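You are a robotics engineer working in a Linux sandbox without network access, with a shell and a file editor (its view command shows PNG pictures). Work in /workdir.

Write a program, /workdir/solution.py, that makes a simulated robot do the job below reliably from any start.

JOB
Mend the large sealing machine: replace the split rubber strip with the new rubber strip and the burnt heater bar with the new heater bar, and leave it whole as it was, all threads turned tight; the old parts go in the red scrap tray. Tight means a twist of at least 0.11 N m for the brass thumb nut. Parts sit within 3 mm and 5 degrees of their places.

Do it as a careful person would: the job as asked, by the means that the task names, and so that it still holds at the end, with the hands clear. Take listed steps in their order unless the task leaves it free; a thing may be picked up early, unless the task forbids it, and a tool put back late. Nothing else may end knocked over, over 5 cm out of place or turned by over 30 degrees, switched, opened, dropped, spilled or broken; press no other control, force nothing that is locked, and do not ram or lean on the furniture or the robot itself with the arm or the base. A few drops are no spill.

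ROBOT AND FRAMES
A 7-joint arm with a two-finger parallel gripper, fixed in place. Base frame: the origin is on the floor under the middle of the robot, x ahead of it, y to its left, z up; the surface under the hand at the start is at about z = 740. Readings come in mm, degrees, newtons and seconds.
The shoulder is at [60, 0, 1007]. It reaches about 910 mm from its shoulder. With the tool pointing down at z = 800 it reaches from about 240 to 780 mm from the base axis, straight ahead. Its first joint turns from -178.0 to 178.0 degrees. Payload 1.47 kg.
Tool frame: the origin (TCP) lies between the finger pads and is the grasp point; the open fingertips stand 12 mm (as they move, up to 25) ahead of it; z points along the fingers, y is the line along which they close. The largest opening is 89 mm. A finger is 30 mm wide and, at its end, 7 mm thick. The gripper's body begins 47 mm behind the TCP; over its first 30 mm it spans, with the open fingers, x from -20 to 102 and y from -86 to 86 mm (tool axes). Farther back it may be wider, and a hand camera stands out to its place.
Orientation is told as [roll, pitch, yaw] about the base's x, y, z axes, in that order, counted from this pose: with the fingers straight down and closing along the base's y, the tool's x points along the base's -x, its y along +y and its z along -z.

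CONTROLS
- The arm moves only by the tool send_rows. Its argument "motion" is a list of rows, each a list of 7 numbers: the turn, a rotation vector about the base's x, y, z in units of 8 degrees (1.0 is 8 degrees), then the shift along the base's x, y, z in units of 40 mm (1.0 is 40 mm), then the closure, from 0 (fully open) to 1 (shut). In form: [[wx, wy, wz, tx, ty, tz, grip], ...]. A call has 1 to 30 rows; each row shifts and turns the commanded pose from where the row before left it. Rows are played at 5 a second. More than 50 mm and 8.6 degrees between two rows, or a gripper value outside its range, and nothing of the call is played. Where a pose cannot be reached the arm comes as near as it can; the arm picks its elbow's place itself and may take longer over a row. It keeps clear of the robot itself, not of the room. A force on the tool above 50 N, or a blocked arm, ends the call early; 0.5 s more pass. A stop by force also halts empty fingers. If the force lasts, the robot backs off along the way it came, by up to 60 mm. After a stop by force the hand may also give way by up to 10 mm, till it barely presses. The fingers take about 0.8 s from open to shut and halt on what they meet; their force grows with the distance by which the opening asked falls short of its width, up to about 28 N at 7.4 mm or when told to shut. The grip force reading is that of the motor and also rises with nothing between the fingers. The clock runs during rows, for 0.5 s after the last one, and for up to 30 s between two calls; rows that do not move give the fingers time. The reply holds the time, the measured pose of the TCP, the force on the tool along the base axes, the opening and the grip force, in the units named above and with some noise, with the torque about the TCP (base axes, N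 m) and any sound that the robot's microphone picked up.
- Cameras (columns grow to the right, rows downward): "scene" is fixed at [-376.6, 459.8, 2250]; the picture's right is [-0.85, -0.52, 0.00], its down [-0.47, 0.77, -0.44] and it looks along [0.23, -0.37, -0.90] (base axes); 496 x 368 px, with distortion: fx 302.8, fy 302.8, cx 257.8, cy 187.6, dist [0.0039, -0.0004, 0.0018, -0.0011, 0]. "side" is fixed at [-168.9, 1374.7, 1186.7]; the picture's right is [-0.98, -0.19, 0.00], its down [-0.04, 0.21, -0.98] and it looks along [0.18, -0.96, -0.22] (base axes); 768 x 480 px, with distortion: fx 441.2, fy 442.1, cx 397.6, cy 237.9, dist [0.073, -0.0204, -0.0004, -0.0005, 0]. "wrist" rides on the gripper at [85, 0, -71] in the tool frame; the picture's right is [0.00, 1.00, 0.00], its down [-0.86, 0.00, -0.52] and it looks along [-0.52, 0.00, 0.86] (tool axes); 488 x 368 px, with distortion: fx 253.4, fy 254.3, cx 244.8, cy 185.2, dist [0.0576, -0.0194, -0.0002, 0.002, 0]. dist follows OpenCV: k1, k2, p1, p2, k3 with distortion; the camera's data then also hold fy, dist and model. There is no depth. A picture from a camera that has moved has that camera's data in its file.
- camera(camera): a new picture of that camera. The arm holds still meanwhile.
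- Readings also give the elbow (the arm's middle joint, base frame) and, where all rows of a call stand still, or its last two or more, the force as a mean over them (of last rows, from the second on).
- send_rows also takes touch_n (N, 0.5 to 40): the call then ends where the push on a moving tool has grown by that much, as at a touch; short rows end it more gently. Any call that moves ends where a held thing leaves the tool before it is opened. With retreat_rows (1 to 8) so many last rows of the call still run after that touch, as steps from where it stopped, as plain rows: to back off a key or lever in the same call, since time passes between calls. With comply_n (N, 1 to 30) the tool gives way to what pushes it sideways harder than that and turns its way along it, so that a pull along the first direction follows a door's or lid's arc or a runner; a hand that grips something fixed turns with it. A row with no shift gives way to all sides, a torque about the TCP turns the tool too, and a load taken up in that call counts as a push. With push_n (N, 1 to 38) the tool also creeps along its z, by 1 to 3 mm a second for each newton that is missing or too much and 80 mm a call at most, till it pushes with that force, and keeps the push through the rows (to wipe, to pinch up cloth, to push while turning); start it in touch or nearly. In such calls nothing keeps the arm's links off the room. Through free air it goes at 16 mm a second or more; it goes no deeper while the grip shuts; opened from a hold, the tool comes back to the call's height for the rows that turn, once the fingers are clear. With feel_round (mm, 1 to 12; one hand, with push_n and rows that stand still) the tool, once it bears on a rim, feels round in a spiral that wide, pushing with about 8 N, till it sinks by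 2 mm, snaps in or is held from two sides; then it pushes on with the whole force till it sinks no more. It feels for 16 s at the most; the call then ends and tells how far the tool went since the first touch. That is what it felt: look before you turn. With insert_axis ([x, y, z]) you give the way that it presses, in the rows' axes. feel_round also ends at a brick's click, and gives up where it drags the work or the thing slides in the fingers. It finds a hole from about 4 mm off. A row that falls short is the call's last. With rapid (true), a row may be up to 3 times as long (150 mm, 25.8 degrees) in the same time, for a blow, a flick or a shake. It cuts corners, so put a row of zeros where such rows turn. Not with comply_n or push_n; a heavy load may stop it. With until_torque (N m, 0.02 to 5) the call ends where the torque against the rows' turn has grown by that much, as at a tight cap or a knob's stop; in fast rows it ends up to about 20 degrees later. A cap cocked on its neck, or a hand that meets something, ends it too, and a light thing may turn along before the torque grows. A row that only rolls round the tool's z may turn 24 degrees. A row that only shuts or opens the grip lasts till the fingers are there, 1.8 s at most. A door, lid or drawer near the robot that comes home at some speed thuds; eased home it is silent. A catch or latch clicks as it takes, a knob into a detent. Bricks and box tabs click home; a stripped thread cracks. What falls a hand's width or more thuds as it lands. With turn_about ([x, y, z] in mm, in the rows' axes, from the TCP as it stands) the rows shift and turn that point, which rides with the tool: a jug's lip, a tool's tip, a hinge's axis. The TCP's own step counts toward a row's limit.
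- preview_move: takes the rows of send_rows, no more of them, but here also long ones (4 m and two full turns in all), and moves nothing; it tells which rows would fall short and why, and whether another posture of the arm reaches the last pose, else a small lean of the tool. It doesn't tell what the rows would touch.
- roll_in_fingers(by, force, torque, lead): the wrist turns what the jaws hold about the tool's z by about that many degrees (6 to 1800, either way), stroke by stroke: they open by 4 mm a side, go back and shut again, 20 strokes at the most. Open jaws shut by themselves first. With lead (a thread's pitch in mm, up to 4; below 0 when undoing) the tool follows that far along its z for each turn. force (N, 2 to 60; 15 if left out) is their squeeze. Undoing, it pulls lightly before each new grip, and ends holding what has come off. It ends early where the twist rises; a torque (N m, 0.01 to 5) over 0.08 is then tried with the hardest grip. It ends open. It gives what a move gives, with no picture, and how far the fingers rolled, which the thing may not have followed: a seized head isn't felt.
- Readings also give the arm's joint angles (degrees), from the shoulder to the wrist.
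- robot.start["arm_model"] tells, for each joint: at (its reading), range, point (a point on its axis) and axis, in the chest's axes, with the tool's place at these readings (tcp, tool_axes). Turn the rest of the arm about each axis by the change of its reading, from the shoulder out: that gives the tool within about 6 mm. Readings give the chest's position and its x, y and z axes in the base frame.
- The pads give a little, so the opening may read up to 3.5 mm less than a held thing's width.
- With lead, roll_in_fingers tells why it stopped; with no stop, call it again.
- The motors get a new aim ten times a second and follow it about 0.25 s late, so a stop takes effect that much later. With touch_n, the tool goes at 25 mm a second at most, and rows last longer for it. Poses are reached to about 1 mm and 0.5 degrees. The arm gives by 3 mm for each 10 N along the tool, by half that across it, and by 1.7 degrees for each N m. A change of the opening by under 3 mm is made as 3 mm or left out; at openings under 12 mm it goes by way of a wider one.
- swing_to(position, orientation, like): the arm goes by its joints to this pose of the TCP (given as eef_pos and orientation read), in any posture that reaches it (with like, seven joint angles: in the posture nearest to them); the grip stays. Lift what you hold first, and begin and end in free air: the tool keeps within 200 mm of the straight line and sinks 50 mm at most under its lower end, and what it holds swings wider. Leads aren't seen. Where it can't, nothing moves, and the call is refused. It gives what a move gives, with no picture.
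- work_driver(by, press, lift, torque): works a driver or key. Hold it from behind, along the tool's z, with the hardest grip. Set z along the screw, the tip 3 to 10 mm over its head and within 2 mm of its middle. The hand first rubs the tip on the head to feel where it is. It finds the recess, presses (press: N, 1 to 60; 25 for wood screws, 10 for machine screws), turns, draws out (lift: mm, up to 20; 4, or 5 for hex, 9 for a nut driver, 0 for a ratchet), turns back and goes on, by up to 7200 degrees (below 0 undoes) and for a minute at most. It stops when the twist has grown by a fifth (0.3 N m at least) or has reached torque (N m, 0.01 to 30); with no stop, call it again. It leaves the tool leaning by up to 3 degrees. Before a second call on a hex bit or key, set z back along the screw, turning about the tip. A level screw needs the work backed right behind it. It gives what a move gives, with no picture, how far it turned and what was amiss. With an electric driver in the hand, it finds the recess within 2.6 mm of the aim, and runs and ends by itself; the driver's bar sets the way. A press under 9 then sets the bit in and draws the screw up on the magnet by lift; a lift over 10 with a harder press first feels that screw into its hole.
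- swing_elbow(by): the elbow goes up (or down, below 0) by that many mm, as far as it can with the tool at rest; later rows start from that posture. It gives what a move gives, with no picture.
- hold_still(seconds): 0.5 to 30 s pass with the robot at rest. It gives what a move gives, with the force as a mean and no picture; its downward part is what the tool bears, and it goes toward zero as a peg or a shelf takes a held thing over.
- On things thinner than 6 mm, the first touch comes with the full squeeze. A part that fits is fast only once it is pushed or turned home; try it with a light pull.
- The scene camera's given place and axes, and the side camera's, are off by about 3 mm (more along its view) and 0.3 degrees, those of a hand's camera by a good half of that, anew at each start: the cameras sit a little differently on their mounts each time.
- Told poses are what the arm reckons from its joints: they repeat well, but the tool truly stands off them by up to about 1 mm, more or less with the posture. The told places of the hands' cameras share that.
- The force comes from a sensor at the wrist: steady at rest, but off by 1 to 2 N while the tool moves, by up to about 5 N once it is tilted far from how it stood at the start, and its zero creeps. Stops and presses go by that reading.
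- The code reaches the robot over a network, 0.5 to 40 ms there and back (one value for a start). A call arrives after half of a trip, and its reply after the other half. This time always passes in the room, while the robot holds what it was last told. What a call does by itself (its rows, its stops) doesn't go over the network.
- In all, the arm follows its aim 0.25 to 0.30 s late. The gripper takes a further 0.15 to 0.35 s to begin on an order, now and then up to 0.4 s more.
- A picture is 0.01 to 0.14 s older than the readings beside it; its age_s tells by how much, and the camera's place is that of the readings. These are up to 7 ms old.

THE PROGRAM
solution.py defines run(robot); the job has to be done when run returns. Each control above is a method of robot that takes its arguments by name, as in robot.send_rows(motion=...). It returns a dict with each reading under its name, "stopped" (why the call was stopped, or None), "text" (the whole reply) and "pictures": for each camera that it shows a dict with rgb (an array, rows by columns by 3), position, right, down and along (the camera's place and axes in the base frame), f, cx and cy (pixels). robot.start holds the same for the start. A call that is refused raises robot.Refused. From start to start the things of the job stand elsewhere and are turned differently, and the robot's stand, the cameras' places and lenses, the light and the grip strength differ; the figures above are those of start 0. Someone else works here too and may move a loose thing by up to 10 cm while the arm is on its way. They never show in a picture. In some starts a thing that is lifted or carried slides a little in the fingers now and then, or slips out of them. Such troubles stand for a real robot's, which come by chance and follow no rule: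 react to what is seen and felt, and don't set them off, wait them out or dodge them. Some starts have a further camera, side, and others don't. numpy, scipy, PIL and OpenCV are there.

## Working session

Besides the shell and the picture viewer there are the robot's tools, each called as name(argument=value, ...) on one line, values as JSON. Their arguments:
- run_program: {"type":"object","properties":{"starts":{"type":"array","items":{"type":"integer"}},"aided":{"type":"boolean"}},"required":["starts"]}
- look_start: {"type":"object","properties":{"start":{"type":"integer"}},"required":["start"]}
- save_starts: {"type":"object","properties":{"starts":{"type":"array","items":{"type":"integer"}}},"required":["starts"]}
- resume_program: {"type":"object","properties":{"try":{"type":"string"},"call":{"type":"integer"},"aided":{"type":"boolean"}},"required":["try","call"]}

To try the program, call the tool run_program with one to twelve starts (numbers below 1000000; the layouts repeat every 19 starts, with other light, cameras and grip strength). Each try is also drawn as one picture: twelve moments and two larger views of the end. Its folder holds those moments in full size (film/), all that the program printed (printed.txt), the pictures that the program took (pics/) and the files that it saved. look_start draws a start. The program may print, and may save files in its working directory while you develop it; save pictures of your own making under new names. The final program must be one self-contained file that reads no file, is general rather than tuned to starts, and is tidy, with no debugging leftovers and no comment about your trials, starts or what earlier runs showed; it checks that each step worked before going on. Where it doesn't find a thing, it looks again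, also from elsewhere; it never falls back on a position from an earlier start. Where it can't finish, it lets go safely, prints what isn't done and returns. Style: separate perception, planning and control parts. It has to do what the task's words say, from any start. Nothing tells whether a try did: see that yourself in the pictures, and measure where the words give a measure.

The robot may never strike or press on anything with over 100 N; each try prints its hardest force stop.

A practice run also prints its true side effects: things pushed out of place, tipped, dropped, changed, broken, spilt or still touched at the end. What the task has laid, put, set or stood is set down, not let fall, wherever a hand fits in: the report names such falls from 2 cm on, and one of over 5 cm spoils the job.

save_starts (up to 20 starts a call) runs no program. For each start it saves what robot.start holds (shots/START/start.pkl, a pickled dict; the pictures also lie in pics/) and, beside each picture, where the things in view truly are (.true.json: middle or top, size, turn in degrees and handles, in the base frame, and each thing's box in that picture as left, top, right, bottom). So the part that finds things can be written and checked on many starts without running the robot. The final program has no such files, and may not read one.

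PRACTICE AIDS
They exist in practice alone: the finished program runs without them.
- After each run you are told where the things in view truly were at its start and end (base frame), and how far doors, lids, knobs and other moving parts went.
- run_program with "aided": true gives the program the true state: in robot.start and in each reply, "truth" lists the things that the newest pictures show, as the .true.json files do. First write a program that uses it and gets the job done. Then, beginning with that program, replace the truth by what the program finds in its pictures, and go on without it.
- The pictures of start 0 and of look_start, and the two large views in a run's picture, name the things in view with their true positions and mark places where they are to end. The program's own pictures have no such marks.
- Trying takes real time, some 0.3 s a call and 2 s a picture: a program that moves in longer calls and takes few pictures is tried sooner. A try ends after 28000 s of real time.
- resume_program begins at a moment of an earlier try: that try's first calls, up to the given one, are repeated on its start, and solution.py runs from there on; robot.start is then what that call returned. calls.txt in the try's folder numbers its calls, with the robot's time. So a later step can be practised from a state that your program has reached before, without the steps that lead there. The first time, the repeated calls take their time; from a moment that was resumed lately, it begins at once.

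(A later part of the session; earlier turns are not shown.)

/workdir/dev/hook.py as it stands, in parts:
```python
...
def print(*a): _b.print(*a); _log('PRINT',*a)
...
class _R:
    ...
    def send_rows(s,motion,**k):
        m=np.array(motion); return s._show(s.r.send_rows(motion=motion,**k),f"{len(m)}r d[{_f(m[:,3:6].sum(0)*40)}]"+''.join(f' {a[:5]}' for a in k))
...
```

```bash
cd /workdir; cat dev/ds.py; cat > solution.py <<'EOF'
def run(robot):
    s=robot.start
    print(s['eef_pos'],s['wrist_force'],s['width'],'heard:',s.get('heard'))
    def rows(m,**k):
        r=robot.send_rows(motion=m,**k); print(r['eef_pos'],r['wrist_force'],r['width'],r.get('heard'),r['stopped'] and r['stopped'][:30])
    up=[0,0,0,0,0,1/40,1]; rest=[0,0,0,0,0,0,1]
    rows([up]*9+[rest],touch_n=3.0)
    for i in range(4): rows([up,up,rest])
EOF
```

```text
import json,glob,cv2,numpy as np
from scipy.spatial.transform import Rotation
def load(run):
    L=json.load(open(run+'/data.json'))
    for e in L:
        p={k:(np.array(v) if isinstance(v,list) else v) for k,v in e['cam'].items()}
        p['rgb']=cv2.imread(run+'/'+e['file'])[:,:,::-1].copy(); e['pic']=p
        e['R']=Rotation.from_euler('xyz',e['o'],degrees=True).as_matrix()@np.diag([-1.,1,-1]); e['pos']=np.array(e['pos'])
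    return L
runs=sorted(r[:-10] for r in glob.glob('/workdir/runs/*/data.json'))
def proj(p,P):
    A=np.array([p['right'],p['down'],p['along']]); X=(np.atleast_2d(P)-p['position'])@A.T
    K=np.array([[p['f'],0,p['cx']],[0,p['fy'],p['cy']],[0,0,1]])
    return cv2.projectPoints(X,np.zeros(3),np.zeros(3),K,p['dist'])[0][:,0]
def U(y): return np.array([np.cos(np.radians(y)),np.sin(np.radians(y)),0])
```

resume_program(try="066_start201", call=101)

```text
start 201: the program ran to its end; ended at 190 s after 5 calls; force stops 0; side effects: vs strip is still touched; picture: runs/068_start201/film.png
truly, at the start (base frame, mm): large vacuum sealer middle [432.0, 359.0, 759.0], turned -95.0 degrees; new heater bar middle [515.0, 132.0, 746.0], turned 173.0 degrees; brass thumb nut middle [414.0, 482.0, 775.0], turned -95.0 degrees; brass thumb nut middle [394.0, 239.0, 774.0], turned -95.0 degrees; foam ring middle [446.0, 357.0, 769.0], turned -95.0 degrees; foam ring middle [522.0, 351.0, 769.0], turned -95.0 degrees; new rubber strip middle [665.0, 286.0, 747.0], turned -113.0 degrees; split rubber strip middle [563.0, 347.0, 768.0], turned -95.0 degrees; burnt heater bar middle [404.0, 361.0, 768.0], turned -95.0 degrees; scrap top [564.0, 5.0, 744.0], turned -103.0 degrees; large sealer lid middle [535.0, 350.0, 753.0], turned to 180.0 degrees (shut 0.0, open 180.0); white card box lid flap middle [513.0, 519.0, 742.0], turned to -0.6 degrees (shut 90.0, open 0.0)
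truly, at the end (base frame, mm): large vacuum sealer middle [432.0, 359.0, 759.0], turned -95.0 degrees; new heater bar middle [515.0, 132.0, 746.0], turned 173.0 degrees; brass thumb nut middle [414.0, 483.0, 774.0], turned -95.0 degrees; brass thumb nut middle [393.0, 239.0, 774.0], turned -95.0 degrees; foam ring middle [446.0, 357.0, 769.0], turned -95.0 degrees; foam ring middle [522.0, 351.0, 772.0], turned -95.0 degrees; new rubber strip middle [564.0, 347.0, 773.0], turned -95.0 degrees; split rubber strip middle [572.0, 31.0, 751.0], turned 167.0 degrees; burnt heater bar middle [404.0, 361.0, 768.0], turned -95.0 degrees; scrap top [564.0, 5.0, 744.0], turned -103.0 degrees; large sealer lid middle [536.0, 350.0, 757.0], turned to 177.6 degrees (shut 0.0, open 180.0); white card box lid flap middle [513.0, 519.0, 742.0], turned to -0.2 degrees (shut 90.0, open 0.0); white card box left lid wing middle [604.0, 598.0, 742.0], turned to -0.0 degrees (shut 90.0, open 0.0); white card box lid middle [513.0, 600.0, 742.0], turned to 0.0 degrees (shut 90.0, open 0.0); green carton middle [683.0, 590.0, 748.0], turned -85.0 degrees; white card box right lid wing middle [422.0, 598.0, 742.0], turned to 0.1 degrees (shut 90.0, open 0.0)
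truly, parts that move: large sealer lid turns from 0 (shut) to 180 (open) degrees: 180 at the start, 177.6 to 180 on the way, 177.6 at the end; white card box lid flap turns from 90 (shut) to 0 (open) degrees: -0.6 at the start, -0.6 to -0.2 on the way, -0.2 at the end; white card box right lid wing turns from 90 (shut) to 0 (open) degrees: 0.1 at the start, 0.1 to 0.1 on the way, 0.1 at the end; white card box lid turns from 90 (shut) to 0 (open) degrees: 0.1 at the start, 0 to 0.1 on the way, 0 at the end; white card box left lid wing turns from 90 (shut) to 0 (open) degrees: -0 at the start, -0 to -0 on the way, -0 at the end; white card box right back ear turns from 90 (shut) to 0 (open) degrees: 0 at the start, 0 to 0 on the way, 0 at the end
[563.7, 346.8, 792.9] [-1.5, -1.0, -0.1] 10.8 heard: snap
[563.6, 346.8, 792.8] [-0.8, -0.7, -0.3] 10.8 None stopped in row 3: the force on
[563.6, 346.8, 793.1] [0.1, -0.3, -4.3] 10.8 None None
[563.3, 347.1, 794.9] [-0.7, -0.3, -6.2] 10.8 None None
[563.5, 347.2, 796.1] [-2.4, -1.3, -6.5] 10.8 None None
[563.6, 347.1, 798.2] [-2.5, -0.9, -6.7] 11.3 None None
```

```bash
cd /workdir; cp dev/solution_061.py solution.py
```

```text
(no output)
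```

```bash
cd /workdir && md5sum solution.py dev/solution_061.py && wc -l src/* && cat build.sh && cat dev/ed.py
```

```text
a9f1f12579b47966fca883501cc4643c  solution.py
a9f1f12579b47966fca883501cc4643c  dev/solution_061.py
  112 src/a_head.py
  173 src/b_things.py
  521 src/c_perception.py
  304 src/d_planning.py
  145 src/e_control.py
  831 src/f_job.py
 2086 total
#!/bin/bash
# build.sh [dev [extra file]]: joins the sources into solution.py
cd /workdir; cat src/[a-f]_*.py > solution.py
[ "$1" = dev ] && cat dev/hook.py $2 >> solution.py
python -m py_compile solution.py && wc -l solution.py
def sub(path,a,b):
    s=open(path).read(); assert s.count(a)==1,(path,a,s.count(a)); open(path,'w').write(s.replace(a,b))
def cut(path,a,b,new):
    s=open(path).read(); i=s.index(a); j=s.index(b,i); open(path,'w').write(s[:i]+new+s[j:])
A,D,F,C,B,P,H='src/a_head.py','src/d_planning.py','src/f_job.py','src/e_control.py','src/b_things.py','src/c_perception.py','dev/hook.py'
```

```bash
cd /workdir && cat src/e_control* 
```

```text
# ---------------------------------------------------------------- control

ROW_SHIFT, ROW_TURN, ROW_ROLL, MOST_ROWS = 40.0, 8.0, 23.9, 30
REST = (STILL, STILL)


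class Trouble(Exception):
    """Something went wrong that another attempt may mend."""


class Arm:
    """Moves, grips and looks, and keeps track of what the fingers hold."""

    def __init__(self, robot):
        self.robot, self.state = robot, robot.start
        self.opening = FULL_OPENING
        self.mount = np.zeros(6)
        self.sounds = ""
        self.load, self.held = None, None

    @property
    def tool(self):
        axes = Rotation.from_euler("xyz", self.state["orientation"], degrees=True).as_matrix() @ DOWNWARD
        return Pose(np.array(self.state["eef_pos"], float), axes)

    @property
    def z(self):
        return self.state["eef_pos"][2]

    @property
    def twist(self):
        """The torque with which a held thing resists being turned clockwise."""
        return self.state["ft_torque"][2]

    def play(self, steps, **stops):
        """Plays (turn, shift) steps and tells whether one of the given stops ended them."""
        closure = float(np.clip(1 - self.opening / FULL_OPENING, 0, 1))
        rows = [[*map(float, spin / ROW_TURN), *map(float, shift / ROW_SHIFT), closure] for spin, shift in steps]
        for first in range(0, len(rows), MOST_ROWS):
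            self.state = self.robot.send_rows(motion=rows[first:first + MOST_ROWS], **stops)
            self.sounds += str(self.state.get("heard", ""))
            if self.load and self.state["width"] < 5:
                fallen = self.forget_load()
                fallen.lost = True
                raise Trouble(f"the {fallen.name} slipped from the fingers")
            if self.state["stopped"]:
                if not {"touch_n", "until_torque"} & set(stops):
                    raise Trouble(f"the arm was stopped: {self.state['stopped']}")
                return True
        return False

    def follow(self, waypoints, step=ROW_SHIFT, **stops):
        steps, start = [], self.tool
        for goal in waypoints:
            shift, yaw, lean = goal.origin - start.origin, yaw_of(start), lean_of(start)
            more_yaw, more_lean = yaw_of(goal) - yaw, lean_of(goal) - lean
            count = max(np.linalg.norm(shift) / step, (abs(more_yaw) + np.linalg.norm(more_lean)) / ROW_TURN)
            count = max(int(np.ceil(count)), 1)
            axes = [hand(STILL, yaw + more_yaw * t, lean + more_lean * t).axes for t in np.linspace(0, 1, count + 1)]
            steps += [(Rotation.from_matrix(b @ a.T).as_rotvec(degrees=True), shift / count)
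                      for a, b in zip(axes, axes[1:])] + [REST]
            start = goal
        return self.play(steps, **stops)

    def move(self, goal, step=ROW_SHIFT):
        """Goes straight to a pose, once more if what the arm had given way leaves it short."""
        for _ in range(2):
            self.follow([goal], step)
            if np.linalg.norm(self.tool.origin - goal.origin) < 1.5:
                break

    def settle(self, goal, marks, tolerance):
        """Comes down to a pose until the marks (in the tool frame) are within the tolerance of it, level-wise."""
        for attempt in range(8):
            self.follow([goal.raised(3), goal] if attempt else [goal], step=20)
            misses = (self.tool.place(marks) - goal.place(marks))[:, :2]
            if np.linalg.norm(misses, axis=1).max() < tolerance * (1 + attempt / 8):
                break

    def feel(self, rise, force, step=1.0):
        """Moves slowly up or down and tells whether it met a force on the way."""
        count = max(int(np.ceil(abs(rise) / step)), 1)
        return self.play([(STILL, UP * rise / count)] * count + [REST], touch_n=force)

    def lower(self, z, force=2.0, step=1.5):
        return self.feel(z - self.z, force, step)

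    def press(self, force, until=None):
        """Presses on from a touch up to a force or a sound, eases off and tells whether the sound came."""
        self.sounds, start, depth = "", self.z, 0.0
        while depth < 30 and self.state["wrist_force"][2] < force and not (until and until in self.sounds):
            self.play([(STILL, -2 * UP), REST])
            depth += 2
        self.play([(STILL, UP * max(depth - (start - self.z) - 1, 0)), REST])
        return bool(until) and until in self.sounds

    def rub(self, radius, depth):
        """Presses that much deeper and circles on the spot."""
        path = [radius * min(2 * t, 1, 8 * (1 - t)) * unit(1080 * t) for t in np.linspace(0, 1, 28)]
        self.play([(STILL, -depth * UP)] + [(STILL, step) for step in np.diff(path, axis=0)] + [REST])

    def spin(self, angle, rise=0.0, rest=1, **stops):
        """Turns about the vertical, anticlockwise from above."""
        count = max(int(np.ceil(abs(angle) / ROW_ROLL)), 1)
        return self.play([(UP * angle / count, UP * rise / count)] * count + [REST] * rest, **stops)

    def forget_load(self):
        """Takes the load to be where the fingers last had it."""
        load, self.load = self.load, None
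        if load:
            load.expect(self.held.carried(self.tool), load.shape)
        return load

    def open(self, opening):
        self.forget_load()
        self.opening = opening
        self.play([REST] * 2)

    def close(self, thing, slack=1.7):
        """Grips a thing, which must be as wide as it is in one of the ways it may lie."""
        self.opening = 0.0
        self.play([REST] * 2)
        fitting = [shape for shape in (thing.shape, *thing.shapes) if abs(self.state["width"] - shape.size[1]) < slack]
        if not fitting:
            self.open(max(self.state["width"], thing.shape.size[1]) + 6)
            thing.lost = thing.loose
            raise Trouble(f"the fingers did not close on the {thing.name} as they should")
        thing.shape = fitting[0]

    def take(self, thing, held):
        self.load, self.held = thing, held
        thing.loose, thing.snags = True, []

    def swing(self, goal):
        """Goes to a pose with the elbow up and the wrist wound as the planning expects."""
        yaw, facing = yaw_of(goal), azimuth(goal.origin)
        self.state = self.robot.swing_to(position=goal.origin.tolist(), orientation=[0.0, 0.0, float(wrap(yaw))],
                                         like=[float(facing), 0, 0, 100, 0, 80, float(facing - yaw - 180)])

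    def look(self):
        self.play([REST] * 2)
        picture = self.robot.camera(camera="wrist")["pictures"]["wrist"]
        return View(picture, self.tool, self.state["width"], self.mount)
```

```bash
cd /workdir && sed -n 1,430p src/f_job.py
```

```text
# ---------------------------------------------------------------- the job

NEAR_ROUND = survey_poses(470, (75, 50, 25, 0, -20))
FAR_ROUND = survey_poses(560, (-70, -45, -15, 12, 38, 62, 90, 105))
BENCH_CENTRE, BENCH_RADIUS = np.array([430.0, 180.0, TABLE]), 600.0
GROOVE = Pose.flat((0, GROOVE_V, GROOVE_FLOOR), 0)
RECESS = Pose.flat((0, 0, RECESS_FLOOR), 0)
PARKING_U, PARKING_V, CLEAR_OF_BAR = 124.0, 42.0, 30.0
NUT_RISE, NUT_OPENING, TOPPLED = 38.3, 29.0, 25.0
AT_THREAD_START = Pose(UP * (NUT_RISE - 4.4), DOWNWARD)
FAINT, CLEAR = 0.2, 0.37
BEDDED = 1.3
SNUG, TIGHT, VERY_TIGHT = 0.04, 0.13, 0.27
STRIP_SLOTS, BAR_SLOTS = (-27, -19), (1, 14, 28, -14, -28)


class Bench:
    """Keeps track of the things on the bench and takes the hand safely among them."""

    def __init__(self, arm):
        self.arm, self.rng = arm, np.random.default_rng(0)
        self.machine, self.tray = Thing("machine", (MACHINE,)), Thing("scrap tray", (TRAY,))
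        self.new_strip, self.old_strip = Thing("new strip", NEW_STRIP), Thing("split strip", OLD_STRIP)
        self.new_bar, self.old_bar = Thing("new heater bar", NEW_BAR), Thing("burnt heater bar", OLD_BAR)
        self.nuts = {end: Thing("thumb nut", (NUT,)) for end in ENDS}

    def parts_besides(self, thing):
        """The other parts that lie at known places."""
        parts = (self.new_strip, self.old_strip, self.new_bar, self.old_bar, *self.nuts.values())
        return [part for part in parts if part.pose and not part.lost and part not in (thing, self.arm.load)]

    def solids(self, thing):
        """All that is known to stand on the table besides that thing, as boxes."""
        boxes = [(part.pose, part.shape.size) for part in self.parts_besides(thing)]
        for owner, pieces in ((self.machine, MACHINE_BOXES), (self.tray, TRAY_BOXES)):
            boxes += [(owner.pose.moved(u, v), size) for u, v, *size in pieces]
        return boxes

    def decoys(self, thing):
        """The corners of all that could be taken for a long thing, or for its edges."""
        solids = [(part.pose, part.shape.size) for part in self.parts_besides(thing)]
        solids += [(self.machine.pose.moved(u, v, DECK), (length, width, top - DECK))
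                   for u, v, length, width, top in RING_BOXES + SEAT_BOXES]
        return [pose.place(box(size)) for pose, size in solids]

    def travel(self, goal):
        arm = self.arm
        if arm.load:
            height, step = CARRY_LEVEL + arm.held.origin[2], 25.0
        else:
            height, step = CARRY_LEVEL + FINGERTIP, ROW_SHIFT
        arm.follow(route(arm.tool, goal, height, self.turning_spot(goal.origin)), step)

    def turning_spot(self, goal):
        """A point on the way with room round it for the hand and its load."""
        machine, tray = self.machine.pose, self.tray.pose
        if machine is None:
            return goal
        for point in (goal, self.arm.tool.origin):
            if over_machine(machine, point, far_edge=HINGE_V) or (tray and over_tray(tray, point)):
                return point
        spots = [machine.point(0, HINGE_V / 2)] + ([tray.origin] if tray else [])
        return min(spots, key=lambda spot: span(spot, goal) + span(spot, self.arm.tool.origin))

    def regain_posture(self):
        """Brings the elbow back to where it was for the calibration, as the arm's errors go with its posture."""
        aloft = overview(at(self.arm.tool.origin, TABLE), 220)
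        self.travel(aloft)
        with suppress(self.arm.robot.Refused):
            self.arm.swing(aloft)

    def look_from(self, tool):
        self.travel(tool)
        return self.arm.look()

    def look_past_load(self):
        view, arm = self.arm.look(), self.arm
        if arm.load:
            view.hide(arm.held.carried(view.tool).place(box(arm.load.shape.size, margin=3)))
        return view

    def look_for(self, thing):
        """A view with the decoys masked."""
        view = self.look_past_load()
        if thing.shape is not NUT:
            for corners in self.decoys(thing):
                view.hide(corners)
        return view

    def surveys(self, look):
        """Yields views of the whole bench: those of a near round, then those of a far round as well."""
        views = []
        for pose in NEAR_ROUND:
            self.travel(pose)
            views.append(look())
        yield views
        self.travel(FAR_ROUND[0])
        for pose in (*FAR_ROUND, NEAR_ROUND[0]):
            with suppress(self.arm.robot.Refused):
                self.arm.swing(pose)
                views.append(look())
        yield views

    def discover(self):
        """Finds the machine, calibrates the camera on it, and finds the tray and the spares."""
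        arm = self.arm
        arm.move(arm.tool.at_height(max(arm.z, NEAR_ROUND[0].origin[2])))
        arm.swing(NEAR_ROUND[0])
        for views in self.surveys(arm.look):
            if self.machine.pose is None:
                self.find_machine(views)
            if self.machine.pose is not None:
                missing = [thing for thing in (self.tray, self.new_strip, self.new_bar)
                           if thing.pose is None and not self.spot(thing, views, BENCH_CENTRE, BENCH_RADIUS)]
                if not missing:
                    return
        raise Trouble(f"the {(missing[0] if self.machine.pose else self.machine).name} was not found")

    def find_machine(self, views):
        for score, guess in search(MACHINE, views, TABLE, BENCH_CENTRE, BENCH_RADIUS)[:2]:
            if score < 0.04:
                break
            close = [self.look_from(viewpoint(guess.point(0, 60, 240), guess.yaw))]
            guess = fit(WHOLE_MACHINE, close, guess, RESTING).pose
            for end in ENDS:
                spot = guess.point(end * STUD_U, 0, 110)
                yaws = sorted(square_yaws(guess, spot)[:3])
                close += [self.look_from(hand(spot, yaw)) for yaw in yaws[::-end]]
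            result = calibrate(close, guess)
            if result.good:
                self.machine.expect(result.pose)
                self.old_strip.expect(GROOVE.carried(result.pose))
                self.old_bar.expect(RECESS.carried(result.pose))
                for end, nut in self.nuts.items():
                    nut.expect(result.pose.moved(end * STUD_U, 0, DECK))
                return
            self.arm.mount[:] = 0

    def spot(self, thing, views, centre, radius):
        """Searches the views for a thing that lies flat on the table, or for a nut there or on the machine."""
        others, machine = self.parts_besides(thing), self.machine.pose

        def allowed(on_deck, pose):
            return (over_machine(machine, pose.origin) == on_deck
                    and all(span(pose.origin, other.pose.origin) > 10 for other in others))

        if thing.shape is not NUT:
            return thing.spot(views, TABLE, centre, radius, partial(allowed, False))
        guesses = [guess for on_deck, level in ((True, machine.origin[2] + DECK), (False, TABLE))
                   for guess in search(NUT, views, level, centre, radius, partial(allowed, on_deck))]
        return any(self.trace_nut(thing, pose) for _, pose in sorted(guesses, key=lambda guess: -guess[0])[:3])

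    def trace_nut(self, nut, guess):
        """Looks from all round how a nut lies at about that place, and tells whether it is there."""
        self.arm.move(self.arm.tool.at_height(max(self.arm.z, CARRY_LEVEL + FINGERTIP)))
        self.arm.open(60)
        views = [self.look_from(tool) for tool in nut_views(guess.origin, self.arm.tool)]
        decoys = [part.pose.place(box(part.shape.size, margin=1)) for part in self.parts_besides(nut)
                  if part.shape is NUT or part.shape.tab_paint]
        pose = NutTracer(views, guess, self.machine.pose, decoys).find(self.rng)
        if pose is None:
            return False
        u, v, _ = self.machine.pose.local(pose.origin)
        nut.loose = pose.tilt > TOPPLED or np.hypot(abs(u) - STUD_U, v) > 5
        if nut.loose and (pose.tilt > TOPPLED or v < CLEAR_OF_BAR or not over_machine(self.machine.pose, pose.origin)):
            nut.expect(pose, rough=True)
        else:
            nut.expect(Pose.flat(pose.point(0, 0, HEAD_MIDDLE) - UP * HEAD_MIDDLE, 0))
        return True

    def find(self, thing):
        """Looks for a thing round where it last was, from two sides, then all over the bench."""
        if thing.loose and thing.shape.paint:
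            return self.trace(thing)
        centre = at(thing.pose.origin, TABLE)
        for side in (1, 1, -1):
            self.travel(overview(centre, 220, side))
            if self.spot(thing, [self.look_for(thing)], centre, 200):
                return
            self.arm.play([REST] * 8)
        for views in self.surveys(partial(self.look_for, thing)):
            if self.spot(thing, views, BENCH_CENTRE, BENCH_RADIUS):
                return
        raise Trouble(f"the {thing.name} was not found")

    def trace(self, thing):
        """Finds a long thing that has gone astray: from afar, where it was lost or elsewhere, and then from near."""
        def look(guess, height, reach, rounds):
            views = [self.look_from(tool) for tool in side_views(guess, height, self.arm.tool)]
            tracer = Tracer(thing.shape, views, self.solids(thing), self.decoys(thing))
            return tracer.find(guess, reach, rounds, self.rng)

        last = Pose.flat(thing.pose.origin, thing.pose.yaw)
        for place in (last, last.moved(yaw=90), self.machine.pose.moved(v=HINGE_V), self.tray.pose):
            score, pose = look(place, 300, 180, 8)
            for _ in range(2):
                if score < FAINT:
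                    break
                rough = Pose.flat(pose.origin, pose.yaw)
                score, pose = look(rough, 180, 65, 2)
                if score > CLEAR and span(pose.origin, rough.origin) < 25 and abs(wrap(pose.yaw - rough.yaw, 180)) < 10:
                    thing.expect(pose, rough=True)
                    return
        raise Trouble(f"the {thing.name} was not found")

    def stays(self, thing, tool):
        """Looks whether a thing is about where it was thought to be, and finds it if it is not."""
        self.travel(tool)
        shift = thing.follow(self.look_for(thing))
        if shift == np.inf:
            self.find(thing)
        return shift < MOVED

    def confirm(self, thing, viewpoints):
        """Looks at a thing from the poses that viewpoints gives for it until it is seen at rest from all."""
        if thing.lost:
            self.find(thing)
        for _ in range(4):
            if thing.rough or all(self.stays(thing, tool) for tool in viewpoints()):
                return
        raise Trouble(f"the {thing.name} was not seen at rest")

    def in_tray(self, thing):
        """Looks whether an old part lies in the tray, and finds it if it is not where it was left."""
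        tray = self.tray
        self.confirm(tray, lambda: side_views(tray.pose, 220, self.arm.tool)[:1])
        if thing.lost or not lies_in(tray.pose, thing) or not hides_tray(thing, self.arm.look()):
            self.find(thing)
        return lies_in(tray.pose, thing)

    def machine_here(self, view):
        """The machine's pose as this view shows it, which takes in the arm's own errors here."""
        for part in self.parts_besides(None):
            if part.shape is NUT:
                view.hide(part.pose.place(box(NUT_SIZE)))
        result = fit(MACHINE, [view], self.machine.pose, UNMOVED, reach=5.0)
        if result.good and result.pose.gap(self.machine.pose, MACHINE_LENGTH) < STIRRED:
            return result.pose
        self.refind_machine()
        raise Trouble("the machine was not where it had been")

    def refind_machine(self):
        old = self.machine.pose
        self.travel(overview(old.point(0, HINGE_V), 260))
        view = self.look_past_load()
        for _, guess in search(MACHINE, [view], old.origin[2], old.origin, 150)[:1]:
            views = [view]
            for end in ENDS:
                spot = guess.point(end * STUD_U, 0, 110)
                self.travel(hand(spot, square_yaws(guess, spot)[0]))
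                views.append(self.look_past_load())
            result = fit(MACHINE, views, Pose(guess.origin, turn(UP * (guess.yaw - old.yaw)) @ old.axes), RESTING)
            if result.good:
                self.machine.expect(result.pose)


class Job:
    """The steps of the repair. Each can be begun again after a trouble, from wherever that left things."""

    def __init__(self, robot):
        self.arm = Arm(robot)
        self.bench = Bench(self.arm)
        self.height_errors = np.zeros(2)
        self.free_twists = []

    def steps(self):
        bench = self.bench
        return [("find the machine, the spares and the tray", bench.discover),
                ("scrap the split strip", lambda: self.scrap(bench.old_strip, self.pry_out_strip, STRIP_SLOTS)),
                ("put in the new strip", self.fit_strip),
                ("press the new strip home", self.press_strip),
                ("feel how high the nuts stand", self.gauge_nuts),
                ("undo the first nut", lambda: self.undo_nut(1)),
                ("undo the second nut", lambda: self.undo_nut(-1)),
                ("scrap the burnt bar", lambda: self.scrap(bench.old_bar, self.lift_out_bar, BAR_SLOTS)),
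                ("put in the new bar", self.fit_bar),
                ("bed the new bar in its recess", self.bed_bar),
                ("put back the first nut", lambda: self.start_nut(1)),
                ("tighten the first nut", lambda: self.tighten_nut(1)),
                ("put back the second nut", lambda: self.start_nut(-1)),
                ("tighten the second nut", lambda: self.tighten_nut(-1)),
                ("see that the split strip is in the tray", lambda: self.check_scrap(bench.old_strip)),
                ("see that the burnt bar is in the tray", lambda: self.check_scrap(bench.old_bar))]

    def persist(self, step, tries=12):
        for left in reversed(range(tries)):
            try:
                return step()
            except Trouble as trouble:
                print(f"Trouble: {trouble}.")
                if not left:
                    raise

    def withdraw(self):
        """Sets down whatever is held and takes the hand clear."""
        arm = self.arm
        if arm.load:
            arm.lower(TABLE + FINGERTIP, step=3.0)
        arm.open(arm.state["width"] + 8)
        aloft = at(SHOULDER + 420 * unit(azimuth(arm.tool.origin)), TABLE + 260)
        self.bench.travel(viewpoint(aloft, yaw_of(arm.tool)))

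    # handling

    def reach_down(self, grip, deeper=0.0):
        """Lowers the fingers round a thing, that much deeper if they can, and tells whether their way was free."""
        arm = self.arm
        slack = 3.5 + arm.opening / 2 * abs(grip.axes[2, 1])
        self.bench.travel(grip.at_height(max(grip.origin[2] + 12, CARRY_LEVEL + FINGERTIP - 10)))
        if not (arm.lower(grip.origin[2] + 10, force=4.0, step=3.0) or arm.lower(grip.origin[2] - deeper)):
            return True
        free = arm.z < grip.origin[2] + slack
        arm.move(arm.tool.raised(0.8 if free else 12))
        return free

    def push_clear(self, thing):
        """Pushes a thing that is hemmed in to where the fingers have room; tells whether there was a way."""
        arm = self.arm
        push = best_push(thing, self.bench.solids(thing) + thing.snags)
        if push is None:
            return False
        start, end, opening = push
        arm.open(opening)
        if self.reach_down(start):
            arm.follow([end.at_height(arm.z)], step=5, touch_n=6.0)
            thing.pose = thing.pose.shifted(at(arm.tool.origin - start.origin, 0))
        arm.move(arm.tool.raised(25))
        thing.lost = True
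        return True

    def pick(self, thing, **wishes):
        """Takes up a long thing that lies loose."""
        arm, bench = self.arm, self.bench

        def plan():
            choice = best_grip(thing, bench.solids(thing) + thing.snags, **wishes)
            if choice is None:
                raise Trouble(f"the {thing.name} is out of reach")
            return choice

        arm.open(26)
        bench.confirm(thing, lambda: grip_views(thing, plan()[0]))
        grip, opening = plan()
        thing.loose, thing.views = True, []
        if room(grip, opening, bench.solids(thing) + thing.snags) < -0.5 and self.push_clear(thing):
            raise Trouble(f"the {thing.name} was hemmed in")
        arm.open(opening)
        if not self.reach_down(grip, deeper=3.0 * thing.rough):
            thing.lost = thing.rough
            thing.snags += snags_beside(grip, opening)
            raise Trouble(f"the fingers met something beside the {thing.name}")
        arm.close(thing)
        arm.take(thing, squared(thing, arm.tool))
        arm.move(arm.tool.raised(12), step=6)

    def set_down(self, goal, force=2.0):
        """Lowers the load from over the hand's goal until it rests, and lets go unless it rests too high."""
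        arm = self.arm
        over = arm.tool
        arm.lower(goal.origin[2] - 4, force)
        if arm.z > goal.origin[2] + 7:
            arm.move(over)
            return False
        thing, level = arm.load, arm.held.carried(goal).origin[2]
        arm.open(thing.shape.size[1] + 7)
        thing.expect(Pose.flat(at(thing.pose.origin, level), thing.pose.yaw), thing.shape)
        arm.move(arm.tool.raised(20))
        return True

    def lay_on_tray(self, place, force):
        """Sets the load down at a place that is given in the tray's frame; tells whether that worked."""
        arm, bench = self.arm, self.bench

        def goal():
            return hand_for(easier_way(place(bench.tray.pose, bench.machine.pose), arm.held, arm.tool), arm.held)

        bench.confirm(bench.tray, lambda: [goal().at_height(CARRY_LEVEL + arm.held.origin[2])])
        bench.travel(goal().raised(22))
        return self.set_down(goal(), force)

    def fetch(self, spare):
        """Takes up a spare upright and by its middle; one that lies awkwardly is first laid across the tray."""
        arm, bench = self.arm, self.bench
        for _ in range(8):
            if arm.load and not self.lay_on_tray(staging_place, 3.0):
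                raise Trouble(f"the {spare.name} came down on something")
            arm.open(40)
            bench.confirm(spare, lambda: end_views(spare, arm.tool))
            if spare.shape.foot and not spare.rough:
                self.tip_over(spare)
                continue
            self.pick(spare)
            if not spare.shape.foot and not spare.rough and abs(arm.held.origin[0]) < 5:
                return
        raise Trouble(f"the {spare.name} could not be taken upright")

    def reach_into_machine(self, seat, thing, opening):
        """Puts the open fingers round the middle of a part in its seat, their tips just over the deck."""
        arm, bench = self.arm, self.bench
        arm.open(opening)
        thing.expect(seat.carried(bench.machine.pose))
        side = min(ENDS, key=lambda side: wrist_turn(hand_on(thing.pose, side, 0, 0)))
        view = bench.look_from(hand_on(thing.pose, side, 60, 85))
        thing.expect(seat.carried(bench.machine_here(view)))
        grip = hand_on(thing.pose, side, 0, DECK - seat.origin[2] + FINGERTIP)
        bench.travel(grip.raised(14))
        self.touch_deck(grip)
        return grip

    def touch_deck(self, grip):
        arm = self.arm
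        arm.settle(grip.raised(5), np.zeros((1, 3)), 0.8)
        if not arm.lower(grip.origin[2] - 3) or arm.z > grip.origin[2] + 3:
            raise Trouble("the fingers did not come down on the deck")

    def sight(self, seat):
        """Tells the hand's pose that puts the load in its seat, from a view of the machine's end."""
        arm, bench = self.arm, self.bench
        target = easier_way(seat.carried(bench.machine.pose), arm.held, arm.tool)
        seat = target.within(bench.machine.pose)
        bench.travel(hand_for(target, arm.held).moved(u=40).at_height(CARRY_LEVEL + arm.held.origin[2]))
        return hand_for(seat.carried(bench.machine_here(bench.look_past_load())), arm.held)

    def touch_beside(self, home, rim, force):
        """Touches the load down beside its seat, where it rests rim higher, and corrects the home's height by that."""
        arm = self.arm
        arm.move(home.moved(v=5).at_height(arm.z), step=20)
        if not arm.lower(home.origin[2] + rim + 5, step=2.5):
```

```bash
cd /workdir && sed -n 430,831p src/f_job.py
```

```text
        if not arm.lower(home.origin[2] + rim + 5, step=2.5):
            arm.lower(home.origin[2] + rim - 4, force, step=0.7)
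        if abs(arm.z - rim - home.origin[2]) > 3.7:
            raise Trouble(f"the {arm.load.name} does not sit square in the fingers")
        return home.at_height(arm.z - rim)

    def feel_into(self, seat, rim, sink, force):
        """Tries the load on its seat and round about, until it sinks that far below the seat's rim."""
        arm = self.arm
        marks = arm.held.place(np.array([[STUD_U, 0, 0], [-STUD_U, 0, 0]]))
        for attempt, offset in enumerate(dither(0.6, 12)):
            if attempt % 6 == 0:
                home = self.touch_beside(self.sight(seat), rim, force)
            arm.move(arm.tool.at_height(home.origin[2] + rim + 5), step=4)
            arm.settle(home.moved(*offset).raised(rim + 3), marks, 0.4)
            arm.lower(home.origin[2] + rim - sink - 2, force, step=0.7)
            if arm.z < home.origin[2] + rim - sink:
                return home
        raise Trouble(f"the {arm.load.name} did not go into its place")

    def touch_top(self, seat, height, u):
        """Comes down on a part with the shut fingertips and tells how much too high it lies there."""
        arm, bench = self.arm, self.bench
        error = np.interp(u, (-STUD_U, STUD_U), self.height_errors)
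        top = seat.carried(bench.machine.pose).moved(u, 0, height + error)
        side = min(ENDS, key=lambda side: abs(yaw_of(hand_on(top, side, 0, 0)) - yaw_of(arm.tool)))
        touch = hand_on(top, side, 0, tip_length(0))
        arm.move(arm.tool.at_height(max(arm.z, touch.origin[2] + 12)))
        arm.open(0)
        bench.travel(touch.raised(8))
        arm.lower(touch.origin[2] - 3)
        return arm.z - touch.origin[2]

    def scrap(self, thing, take_out, slots):
        arm, bench = self.arm, self.bench
        if not thing.loose:
            take_out()
        elif arm.load is not thing:
            bench.find(thing)
            if lies_in(bench.tray.pose, thing):
                grip, solids = best_grip(thing, bench.solids(thing)), bench.solids(thing) + thing.snags
                slot = scrap_place(bench.tray.pose, bench.machine.pose, slots[0])
                if abs(slot.local(ends_of(thing))[:, 1]).max() < 9 or not grip or room(*grip, solids) < 1:
                    return
            self.pick(thing)
        self.lay_in_slot(slots)

    def lay_in_slot(self, slots):
        if not any(self.lay_on_tray(partial(scrap_place, aside=slot), 4.0) for slot in slots):
            raise Trouble(f"the {self.arm.load.name} came down on something")

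    def check_scrap(self, thing):
        """Puts an old part back if it no longer lies in the tray."""
        if self.arm.load is not thing:
            if self.bench.in_tray(thing):
                return
            self.pick(thing)
        self.lay_in_slot(BAR_SLOTS)

    # the strip

    def pry_out_strip(self):
        """Levers the strip out of its groove over a corner of the fingertips."""
        arm, strip = self.arm, self.bench.old_strip
        grip = self.reach_into_machine(GROOVE, strip, 24)
        self.height_errors[:] = arm.z - grip.origin[2]
        arm.close(strip)
        arm.sounds = ""
        fulcrum = grip.axes @ (-15.0, 0.0, FINGERTIP)
        for _ in range(8):
            arm.play([(grip.axes[:, 1] * 2, STILL)], turn_about=fulcrum.tolist())
            if "pop" in arm.sounds:
                break
        arm.open(24)
        self.touch_deck(grip)
        arm.move(arm.tool.raised(1))
        arm.close(strip)
        held = squared(strip, arm.tool)
        if arm.feel(12, 3.0, step=2.0):
            raise Trouble("the split strip is still fast in its groove")
        arm.take(strip, held)

    def tip_over(self, spare):
        """Gives a spare a quarter turn towards upright, across the tray's rims where the lower finger has room."""
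        arm, bench, tray = self.arm, self.bench, self.bench.tray
        arm.open(26)
        bench.confirm(tray, lambda: [overview(tray.pose.origin, 150)])
        place = staging_place(tray.pose, bench.machine.pose)
        back = -tray_frame(tray.pose, bench.machine.pose)[0].axes[:, 0]
        foot, depth = spare.shape.foot, spare.shape.size[2] - 2.7
        sides = ENDS if foot == 2 else (foot * np.sign(back @ place.axes[:, 1]),)
        solids, wishes = bench.solids(spare) + spare.snags, {"offsets": (0,), "depth": depth, "sides": sides}
        choice = best_grip(spare, solids, **wishes)
        if not choice or room(*choice, solids) < 1:
            self.pick(spare)
            return
        self.pick(spare, **wishes)
        if spare.rough:
            return
        bench.travel(hand_on(place, 1, 0, 55))
        arm.move(tipping_hand(place, back, arm.held, spare.shape.size[2]), step=15)
        arm.lower(arm.z - 18, force=1.5, step=1.0)
        arm.open(spare.shape.size[1] + 5)
        arm.move(arm.tool.shifted(18 * back), step=2)
        arm.move(arm.tool.raised(50))
        arm.move(hand_on(place, 1, 0, 70))
        spare.expect(place.shifted(3 * back))

    def fit_strip(self):
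        arm = self.arm
        self.fetch(self.bench.new_strip)
        home = self.feel_into(GROOVE, DECK - GROOVE_FLOOR, 1.3, 2.0)
        arm.lower(home.origin[2] - 3, step=1.0)
        if not arm.press(32, until="snap"):
            arm.move(home.raised(9), step=4)
            raise Trouble("the new strip did not snap into its groove")
        arm.open(24)

    def press_strip(self):
        errors = []
        for u in (80, -80):
            error = self.touch_top(GROOVE, STRIP_SIZE[2], u)
            before = self.arm.z
            self.arm.press(10 if error < 1.2 else 25)
            errors.append(error + self.arm.z - before)
        if max(map(abs, errors)) > 1.8:
            raise Trouble("the new strip does not lie home")

    # the bar

    def lift_out_bar(self):
        arm, bar = self.arm, self.bench.old_bar
        self.reach_into_machine(RECESS, bar, 22)
        arm.move(arm.tool.raised(2))
        arm.close(bar)
        grip = arm.tool
        arm.take(bar, squared(bar, grip))
        if arm.feel(22, 10.0, step=2.0):
            arm.lower(grip.origin[2])
            arm.open(22)
            bar.loose = False
            raise Trouble("the burnt bar jammed on its studs")

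    def fit_bar(self):
        arm = self.arm
        self.fetch(self.bench.new_bar)
        home = self.feel_into(RECESS, STUD_TOP - RECESS_FLOOR, 5.0, 1.2)
        arm.lower(home.origin[2] - 2, force=4.0, step=1.0)
        arm.open(22)

    def bed_bar(self):
        """Rubs the bar's ends in turn until it has dropped off the rim of its recess."""
        errors = []
        for u in (85, -85) * 4:
            errors.append(self.touch_top(RECESS, BAR_SIZE[2], u))
            if len(errors) > 1 and max(map(abs, errors[-2:])) < BEDDED:
                return
            if max(errors[-2:]) >= BEDDED:
                self.arm.rub(2.2, 2.5)
        raise Trouble("the new bar does not lie home")

    # the nuts

    def touch_nut(self, end):
        return self.touch_top(RECESS, NUT_TOP - RECESS_FLOOR, end * STUD_U)

    def gauge_nuts(self):
        """Feels the tight nuts' heights, by which the new bar and the nuts on it are judged later."""
        errors = np.array([self.touch_nut(-1), self.touch_nut(1)])
        if abs(errors).max() > 2.7:
            self.bench.refind_machine()
            raise Trouble("the nuts were not felt where they had been seen")
        self.height_errors += errors

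    def look_at_stud(self, end):
        """The stud's foot on the deck's level, as seen from over it."""
        bench = self.bench
        spot = bench.machine.pose.point(end * STUD_U, 0, 90)
        bench.travel(hand(spot, square_yaws(bench.machine.pose, spot)[0]))
        return bench.machine_here(bench.look_past_load()).moved(end * STUD_U, 0, DECK)

    def grip_nut(self, nut, yaw):
        """Takes a fresh grip on a nut that is on its stud, and tells the torque reading from before it."""
        arm, grip = self.arm, hand(nut.pose.point(0, 0, NUT_RISE), yaw)
        arm.open(NUT_OPENING)
        if span(arm.tool.origin, grip.origin) > 3 or arm.z > grip.origin[2] + 7:
            if not self.reach_down(grip):
                raise Trouble("the fingers came down on the nut")
        else:
            arm.spin(yaw - yaw_of(arm.tool))
        if np.linalg.norm(arm.tool.origin - grip.origin) > 0.6:
            arm.move(grip)
        self.free_twists.append(arm.twist)
        arm.close(nut)

    def screw(self, angle, **stops):
        return self.arm.spin(angle, rise=NUT_PITCH * angle / 360, **stops)

    def undo_nut(self, end):
        """Parks a nut, from its stud or from wherever it has got to."""
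        nut = self.bench.nuts[end]
        if nut.loose:
            self.recover_nut(end)
        if nut.loose:
            self.pick_nut(nut, yaw_of(self.arm.tool))
        else:
            self.unscrew_nut(end)
        self.park_nut(end)

    def unscrew_nut(self, end):
        """Turns the nut till it lifts off. One that jams, having fallen onto its stud, is first turned back."""
        arm, nut = self.arm, self.bench.nuts[end]
        arm.open(NUT_OPENING)
        stud = self.look_at_stud(end)
        first, last = screwing_yaws(stud, stud.origin, 1)
        nut.loose = True
        for _ in range(20):
            nut.expect(stud)
            self.grip_nut(nut, first)
            self.screw(last - first)
            jammed = self.free_twists[-1] - arm.twist > 0.06
            if not arm.feel(5, 3.0):
                arm.take(nut, AT_THREAD_START)
                return
            if jammed:
                self.grip_nut(nut, last)
                self.screw(first - last, until_torque=0.06)
        arm.open(NUT_OPENING)
        raise Trouble("the nut does not come off")

    def recover_nut(self, end):
        """Finds a nut that has gone astray and, step by step, gets it to stand upright on the machine."""
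        arm, nut = self.arm, self.bench.nuts[end]
        for _ in range(8):
            if arm.load and nut.rough:
                self.right_nut(nut)
            elif arm.load:
                self.park_nut(end)
            else:
                arm.open(max(arm.state["width"], NUT_OPENING))
            self.bench.find(nut)
            if not nut.rough:
                return
            self.pick_stray_nut(nut)
        raise Trouble("the nut could not be stood up")

    def pick_stray_nut(self, nut):
        arm, bench = self.arm, self.bench
        choice = best_nut_grip(nut.pose, bench.machine.pose, bench.solids(nut) + nut.snags)
        if choice is None:
            raise Trouble("the nut is out of reach")
        grip, opening, held = choice
        arm.open(opening)
        bench.travel(grip.at_height(max(CARRY_LEVEL + FINGERTIP, grip.origin[2] + 18)))
        if not arm.lower(grip.origin[2] + 18, force=4.0, step=3.0):
            arm.settle(grip.raised(18), np.zeros((1, 3)), 0.6)
        if arm.lower(grip.origin[2]):
            arm.move(arm.tool.raised(0.5))
        if arm.z - FINGERTIP > nut.pose.place(NUT_RIMS)[:, 2].max() - NUT_BITE + 1:
            nut.snags += snags_beside(grip, opening)
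            raise Trouble("the fingers met something beside the nut")
        arm.close(nut, slack=11.5)
        arm.take(nut, held.shifted(UP * (arm.z - grip.origin[2])))
        if arm.feel(20, 6.0, step=2.0):
            arm.open(opening)
            nut.lost = True
            raise Trouble("the fingers took hold of more than the nut")

    def right_nut(self, nut):
        arm = self.arm
        upright, goal = righting_hands(self.bench.machine.pose, arm.held)
        self.bench.travel(upright)
        arm.move(goal.raised(20), step=15)
        arm.settle(goal.raised(5), arm.held.origin[None], 0.8)
        arm.lower(goal.origin[2] - 4, force=1.5, step=1.0)
        arm.open(arm.state["width"] + NUT_PLAY)
        nut.lost = True
        arm.move(arm.tool.raised(30), step=6)
        arm.move(upright)
        self.bench.regain_posture()

    def park_nut(self, end):
        arm = self.arm
        spot = self.bench.machine.pose.point(end * PARKING_U, PARKING_V, DECK)
        goal = hand(spot + UP * arm.held.origin[2], yaw_of(arm.tool))
        self.carry_nut(goal)
        if not self.set_down(goal):
            raise Trouble("the nut came down on something")

    def carry_nut(self, goal):
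        """Takes the nut over a place, just clear of the studs."""
        arm, nut = self.arm, self.arm.load
        height = self.bench.machine.pose.origin[2] + STUD_TOP + arm.held.origin[2] + 4
        if arm.z < height - 1 and arm.feel(height - arm.z, 5.0, step=2.0):
            arm.open(NUT_OPENING)
            nut.lost = True
            raise Trouble("the nut caught on something")
        arm.follow([goal.at_height(height)], step=8)

    def pick_nut(self, nut, yaw):
        """Takes up a loose nut; two grips at right angles tell just where it is in the fingers."""
        arm, bench, rise = self.arm, self.bench, NUT_RISE - 2
        yaw = min(square_yaws(bench.machine.pose, nut.pose.origin), key=lambda square: abs(square - yaw))
        before = yaw - 90 * np.sign(yaw - mid_yaw(nut.pose.origin))
        arm.open(27)
        bench.confirm(nut, lambda: [hand(nut.pose.point(0, 0, rise + 30), before)] * 2)
        if nut.rough:
            raise Trouble("the nut has fallen")
        arm.open(27)
        if not self.reach_down(hand(nut.pose.point(0, 0, rise), before)):
            raise Trouble("the fingers came down on the nut")
        arm.close(nut)
        tool = arm.tool
        centre = nut.pose.origin - tool.axes[:, 1] * tool.local(nut.pose.origin)[1]
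        arm.open(27)
        grip = hand(centre + UP * rise, yaw)
        arm.follow([tool.raised(4), grip.raised(4), grip])
        arm.close(nut)
        arm.take(nut, Pose(arm.tool.local(centre) * (1, 0, 1), DOWNWARD))

    def feel_onto_stud(self, stud, yaw):
        arm, top = self.arm, stud.origin + UP * (STUD_TOP - DECK)
        for offset in dither(0.5, 10):
            goal = hand(top + offset - hand(STILL, yaw).place(arm.held.origin), yaw)
            self.carry_nut(goal)
            arm.settle(goal.raised(2), arm.held.origin[None], 0.3)
            arm.lower(goal.origin[2] - 10, force=1.5, step=0.6)
            if arm.z < goal.origin[2] - 4:
                return
        raise Trouble("the nut did not go over its stud")

    def start_nut(self, end):
        """Puts the nut on its stud, unless it has fallen onto it, and turns it until the thread holds it."""
        arm, nut = self.arm, self.bench.nuts[end]
        if arm.load or nut.lost or nut.rough:
            self.recover_nut(end)
        stud = self.look_at_stud(end)
        first, last = screwing_yaws(stud, stud.origin, -1)
        if nut.loose:
            self.pick_nut(nut, first)
            self.feel_onto_stud(stud, first)
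        else:
            nut.expect(stud)
            self.grip_nut(nut, first)
            arm.take(nut, AT_THREAD_START)
        for _ in range(3):
            arm.play([(STILL, -1.2 * UP), REST])
            self.screw(last - first)
            if arm.feel(4, 2.5, step=0.7):
                arm.open(NUT_OPENING)
                nut.expect(stud)
                return
            arm.spin(first - last)
            arm.lower(stud.origin[2] + 2 + arm.held.origin[2], force=1.5, step=0.6)
        raise Trouble("the nut did not take on its thread")

    def tighten_nut(self, end):
        """Runs the nut down and turns it on in small steps until the measured twist is well over the one asked."""
        arm, nut = self.arm, self.bench.nuts[end]
        stud, twists = nut.pose, []
        first = mid_yaw(stud.origin) + STROKE / 2
        for _ in range(16):
            nut.expect(stud)
            self.grip_nut(nut, first)
            while (angle := first - STROKE - yaw_of(arm.tool)) < -10:
                if not twists and not self.screw(angle, until_torque=0.06):
                    break
                arm.spin(-8)
                twists.append(arm.twist - np.median(self.free_twists[-6:]))
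                if len(twists) >= 3 and np.median(twists[-5:]) < SNUG:
                    twists = []
                elif twist := final_twist(twists):
                    arm.open(NUT_OPENING)
                    if abs(self.touch_nut(end)) > 1.8:
                        raise Trouble("the nut is not down on the bar")
                    print(f"A nut is tight, at {twist:.2f} N m.")
                    return
        raise Trouble("the nut does not get tight")


def final_twist(twists):
    """The twist that shows a nut to be tight, or None. The readings chatter once the pads slip on the knurl,
    so it is a median; and a nut goes on tightening under slipping pads, so it is not taken early."""
    for count, window, least in ((5, 5, VERY_TIGHT), (16, 10, TIGHT)):
        if len(twists) >= count and np.median(twists[-window:]) > least:
            return np.median(twists[-window:])
    return None


def run(robot):
    job = Job(robot)
    steps = job.steps()
    try:
        while steps:
            job.persist(steps[0][1])
            steps.pop(0)
    except (Trouble, robot.Refused) as reason:
        print(f"Gave up, as {reason}. Not done: {'; '.join(name for name, _ in steps)}.")
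    try:
        job.persist(job.withdraw, tries=3)
    except (Trouble, robot.Refused) as reason:
        print(f"The hand is not clear, as {reason}.")
```

```bash
cd /workdir && ls runs | tail -20; cat runs/066_start201/printed.txt; ls runs/066_start201/pics | grep png | tail -40 | tr '\n' ' '; ls dev | tr '\n' ' '
```

```text
062_start190
062_start196
062_start199
063_start196
064_start196
065_start196
066_start200
066_start201
066_start202
066_start203
066_start204
066_start205
066_start206
066_start207
066_start208
066_start209
066_start210
066_start211
067_start201
068_start201
Trouble: the new strip did not snap into its groove.
Trouble: the new strip slipped from the fingers.
Trouble: the new strip slipped from the fingers.
Trouble: the new strip slipped from the fingers.
Trouble: the new strip slipped from the fingers.
Trouble: the new strip slipped from the fingers.
Trouble: the new strip slipped from the fingers.
Trouble: the new strip slipped from the fingers.
Trouble: the new strip slipped from the fingers.
Trouble: the machine was not where it had been.
Trouble: the machine was not where it had been.
Trouble: the machine was not where it had been.
Gave up, as the machine was not where it had been. Not done: put in the new strip; press the new strip home; feel how high the nuts stand; undo the first nut; undo the second nut; scrap the burnt bar; put in the new bar; bed the new bar in its recess; put back the first nut; tighten the first nut; put back the second nut; tighten the second nut; see that the split strip is in the tray; see that the burnt bar is in the tray.
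229_wrist.png 233_wrist.png 237_wrist.png 251_wrist.png 256_wrist.png 259_wrist.png 264_wrist.png 278_wrist.png 282_wrist.png 285_wrist.png 290_wrist.png 304_wrist.png 308_wrist.png 311_wrist.png 316_wrist.png 329_wrist.png 334_wrist.png 337_wrist.png 341_wrist.png 353_wrist.png 361_wrist.png 365_wrist.png 371_wrist.png 374_wrist.png 383_wrist.png 386_wrist.png 390_wrist.png 399_wrist.png 403_wrist.png 408_wrist.png 411_wrist.png 421_wrist.png 424_wrist.png 428_wrist.png 436_wrist.png 440_wrist.png 446_wrist.png 449_wrist.png 458_wrist.png 461_wrist.png P.py __pycache__ a.png auto.py b.png cal.pkl cases.py col.py collect.py crop.py drop.py ds.py e1.py ed.py exp.py exp_h.py exp_t.py hook.py lib0.py loc.py loc2.py m_scene.png m_side.png m_wrist.png mont.py n1.py n10.py n11.py n2.py n3.py n4.py n5.py n6.py n7.py n8.py n9.py nl.sh nutexp.py old probe.py showloc.py slipexp.py solution_046.py solution_055.py solution_061.py src_021 src_031 src_034 src_044 src_053 src_054 src_058 src_061 st.py t1.py t2.py t3.py t4.py t5.py t6.py t7.py t8.py tile.py tr.py tw.py 
```

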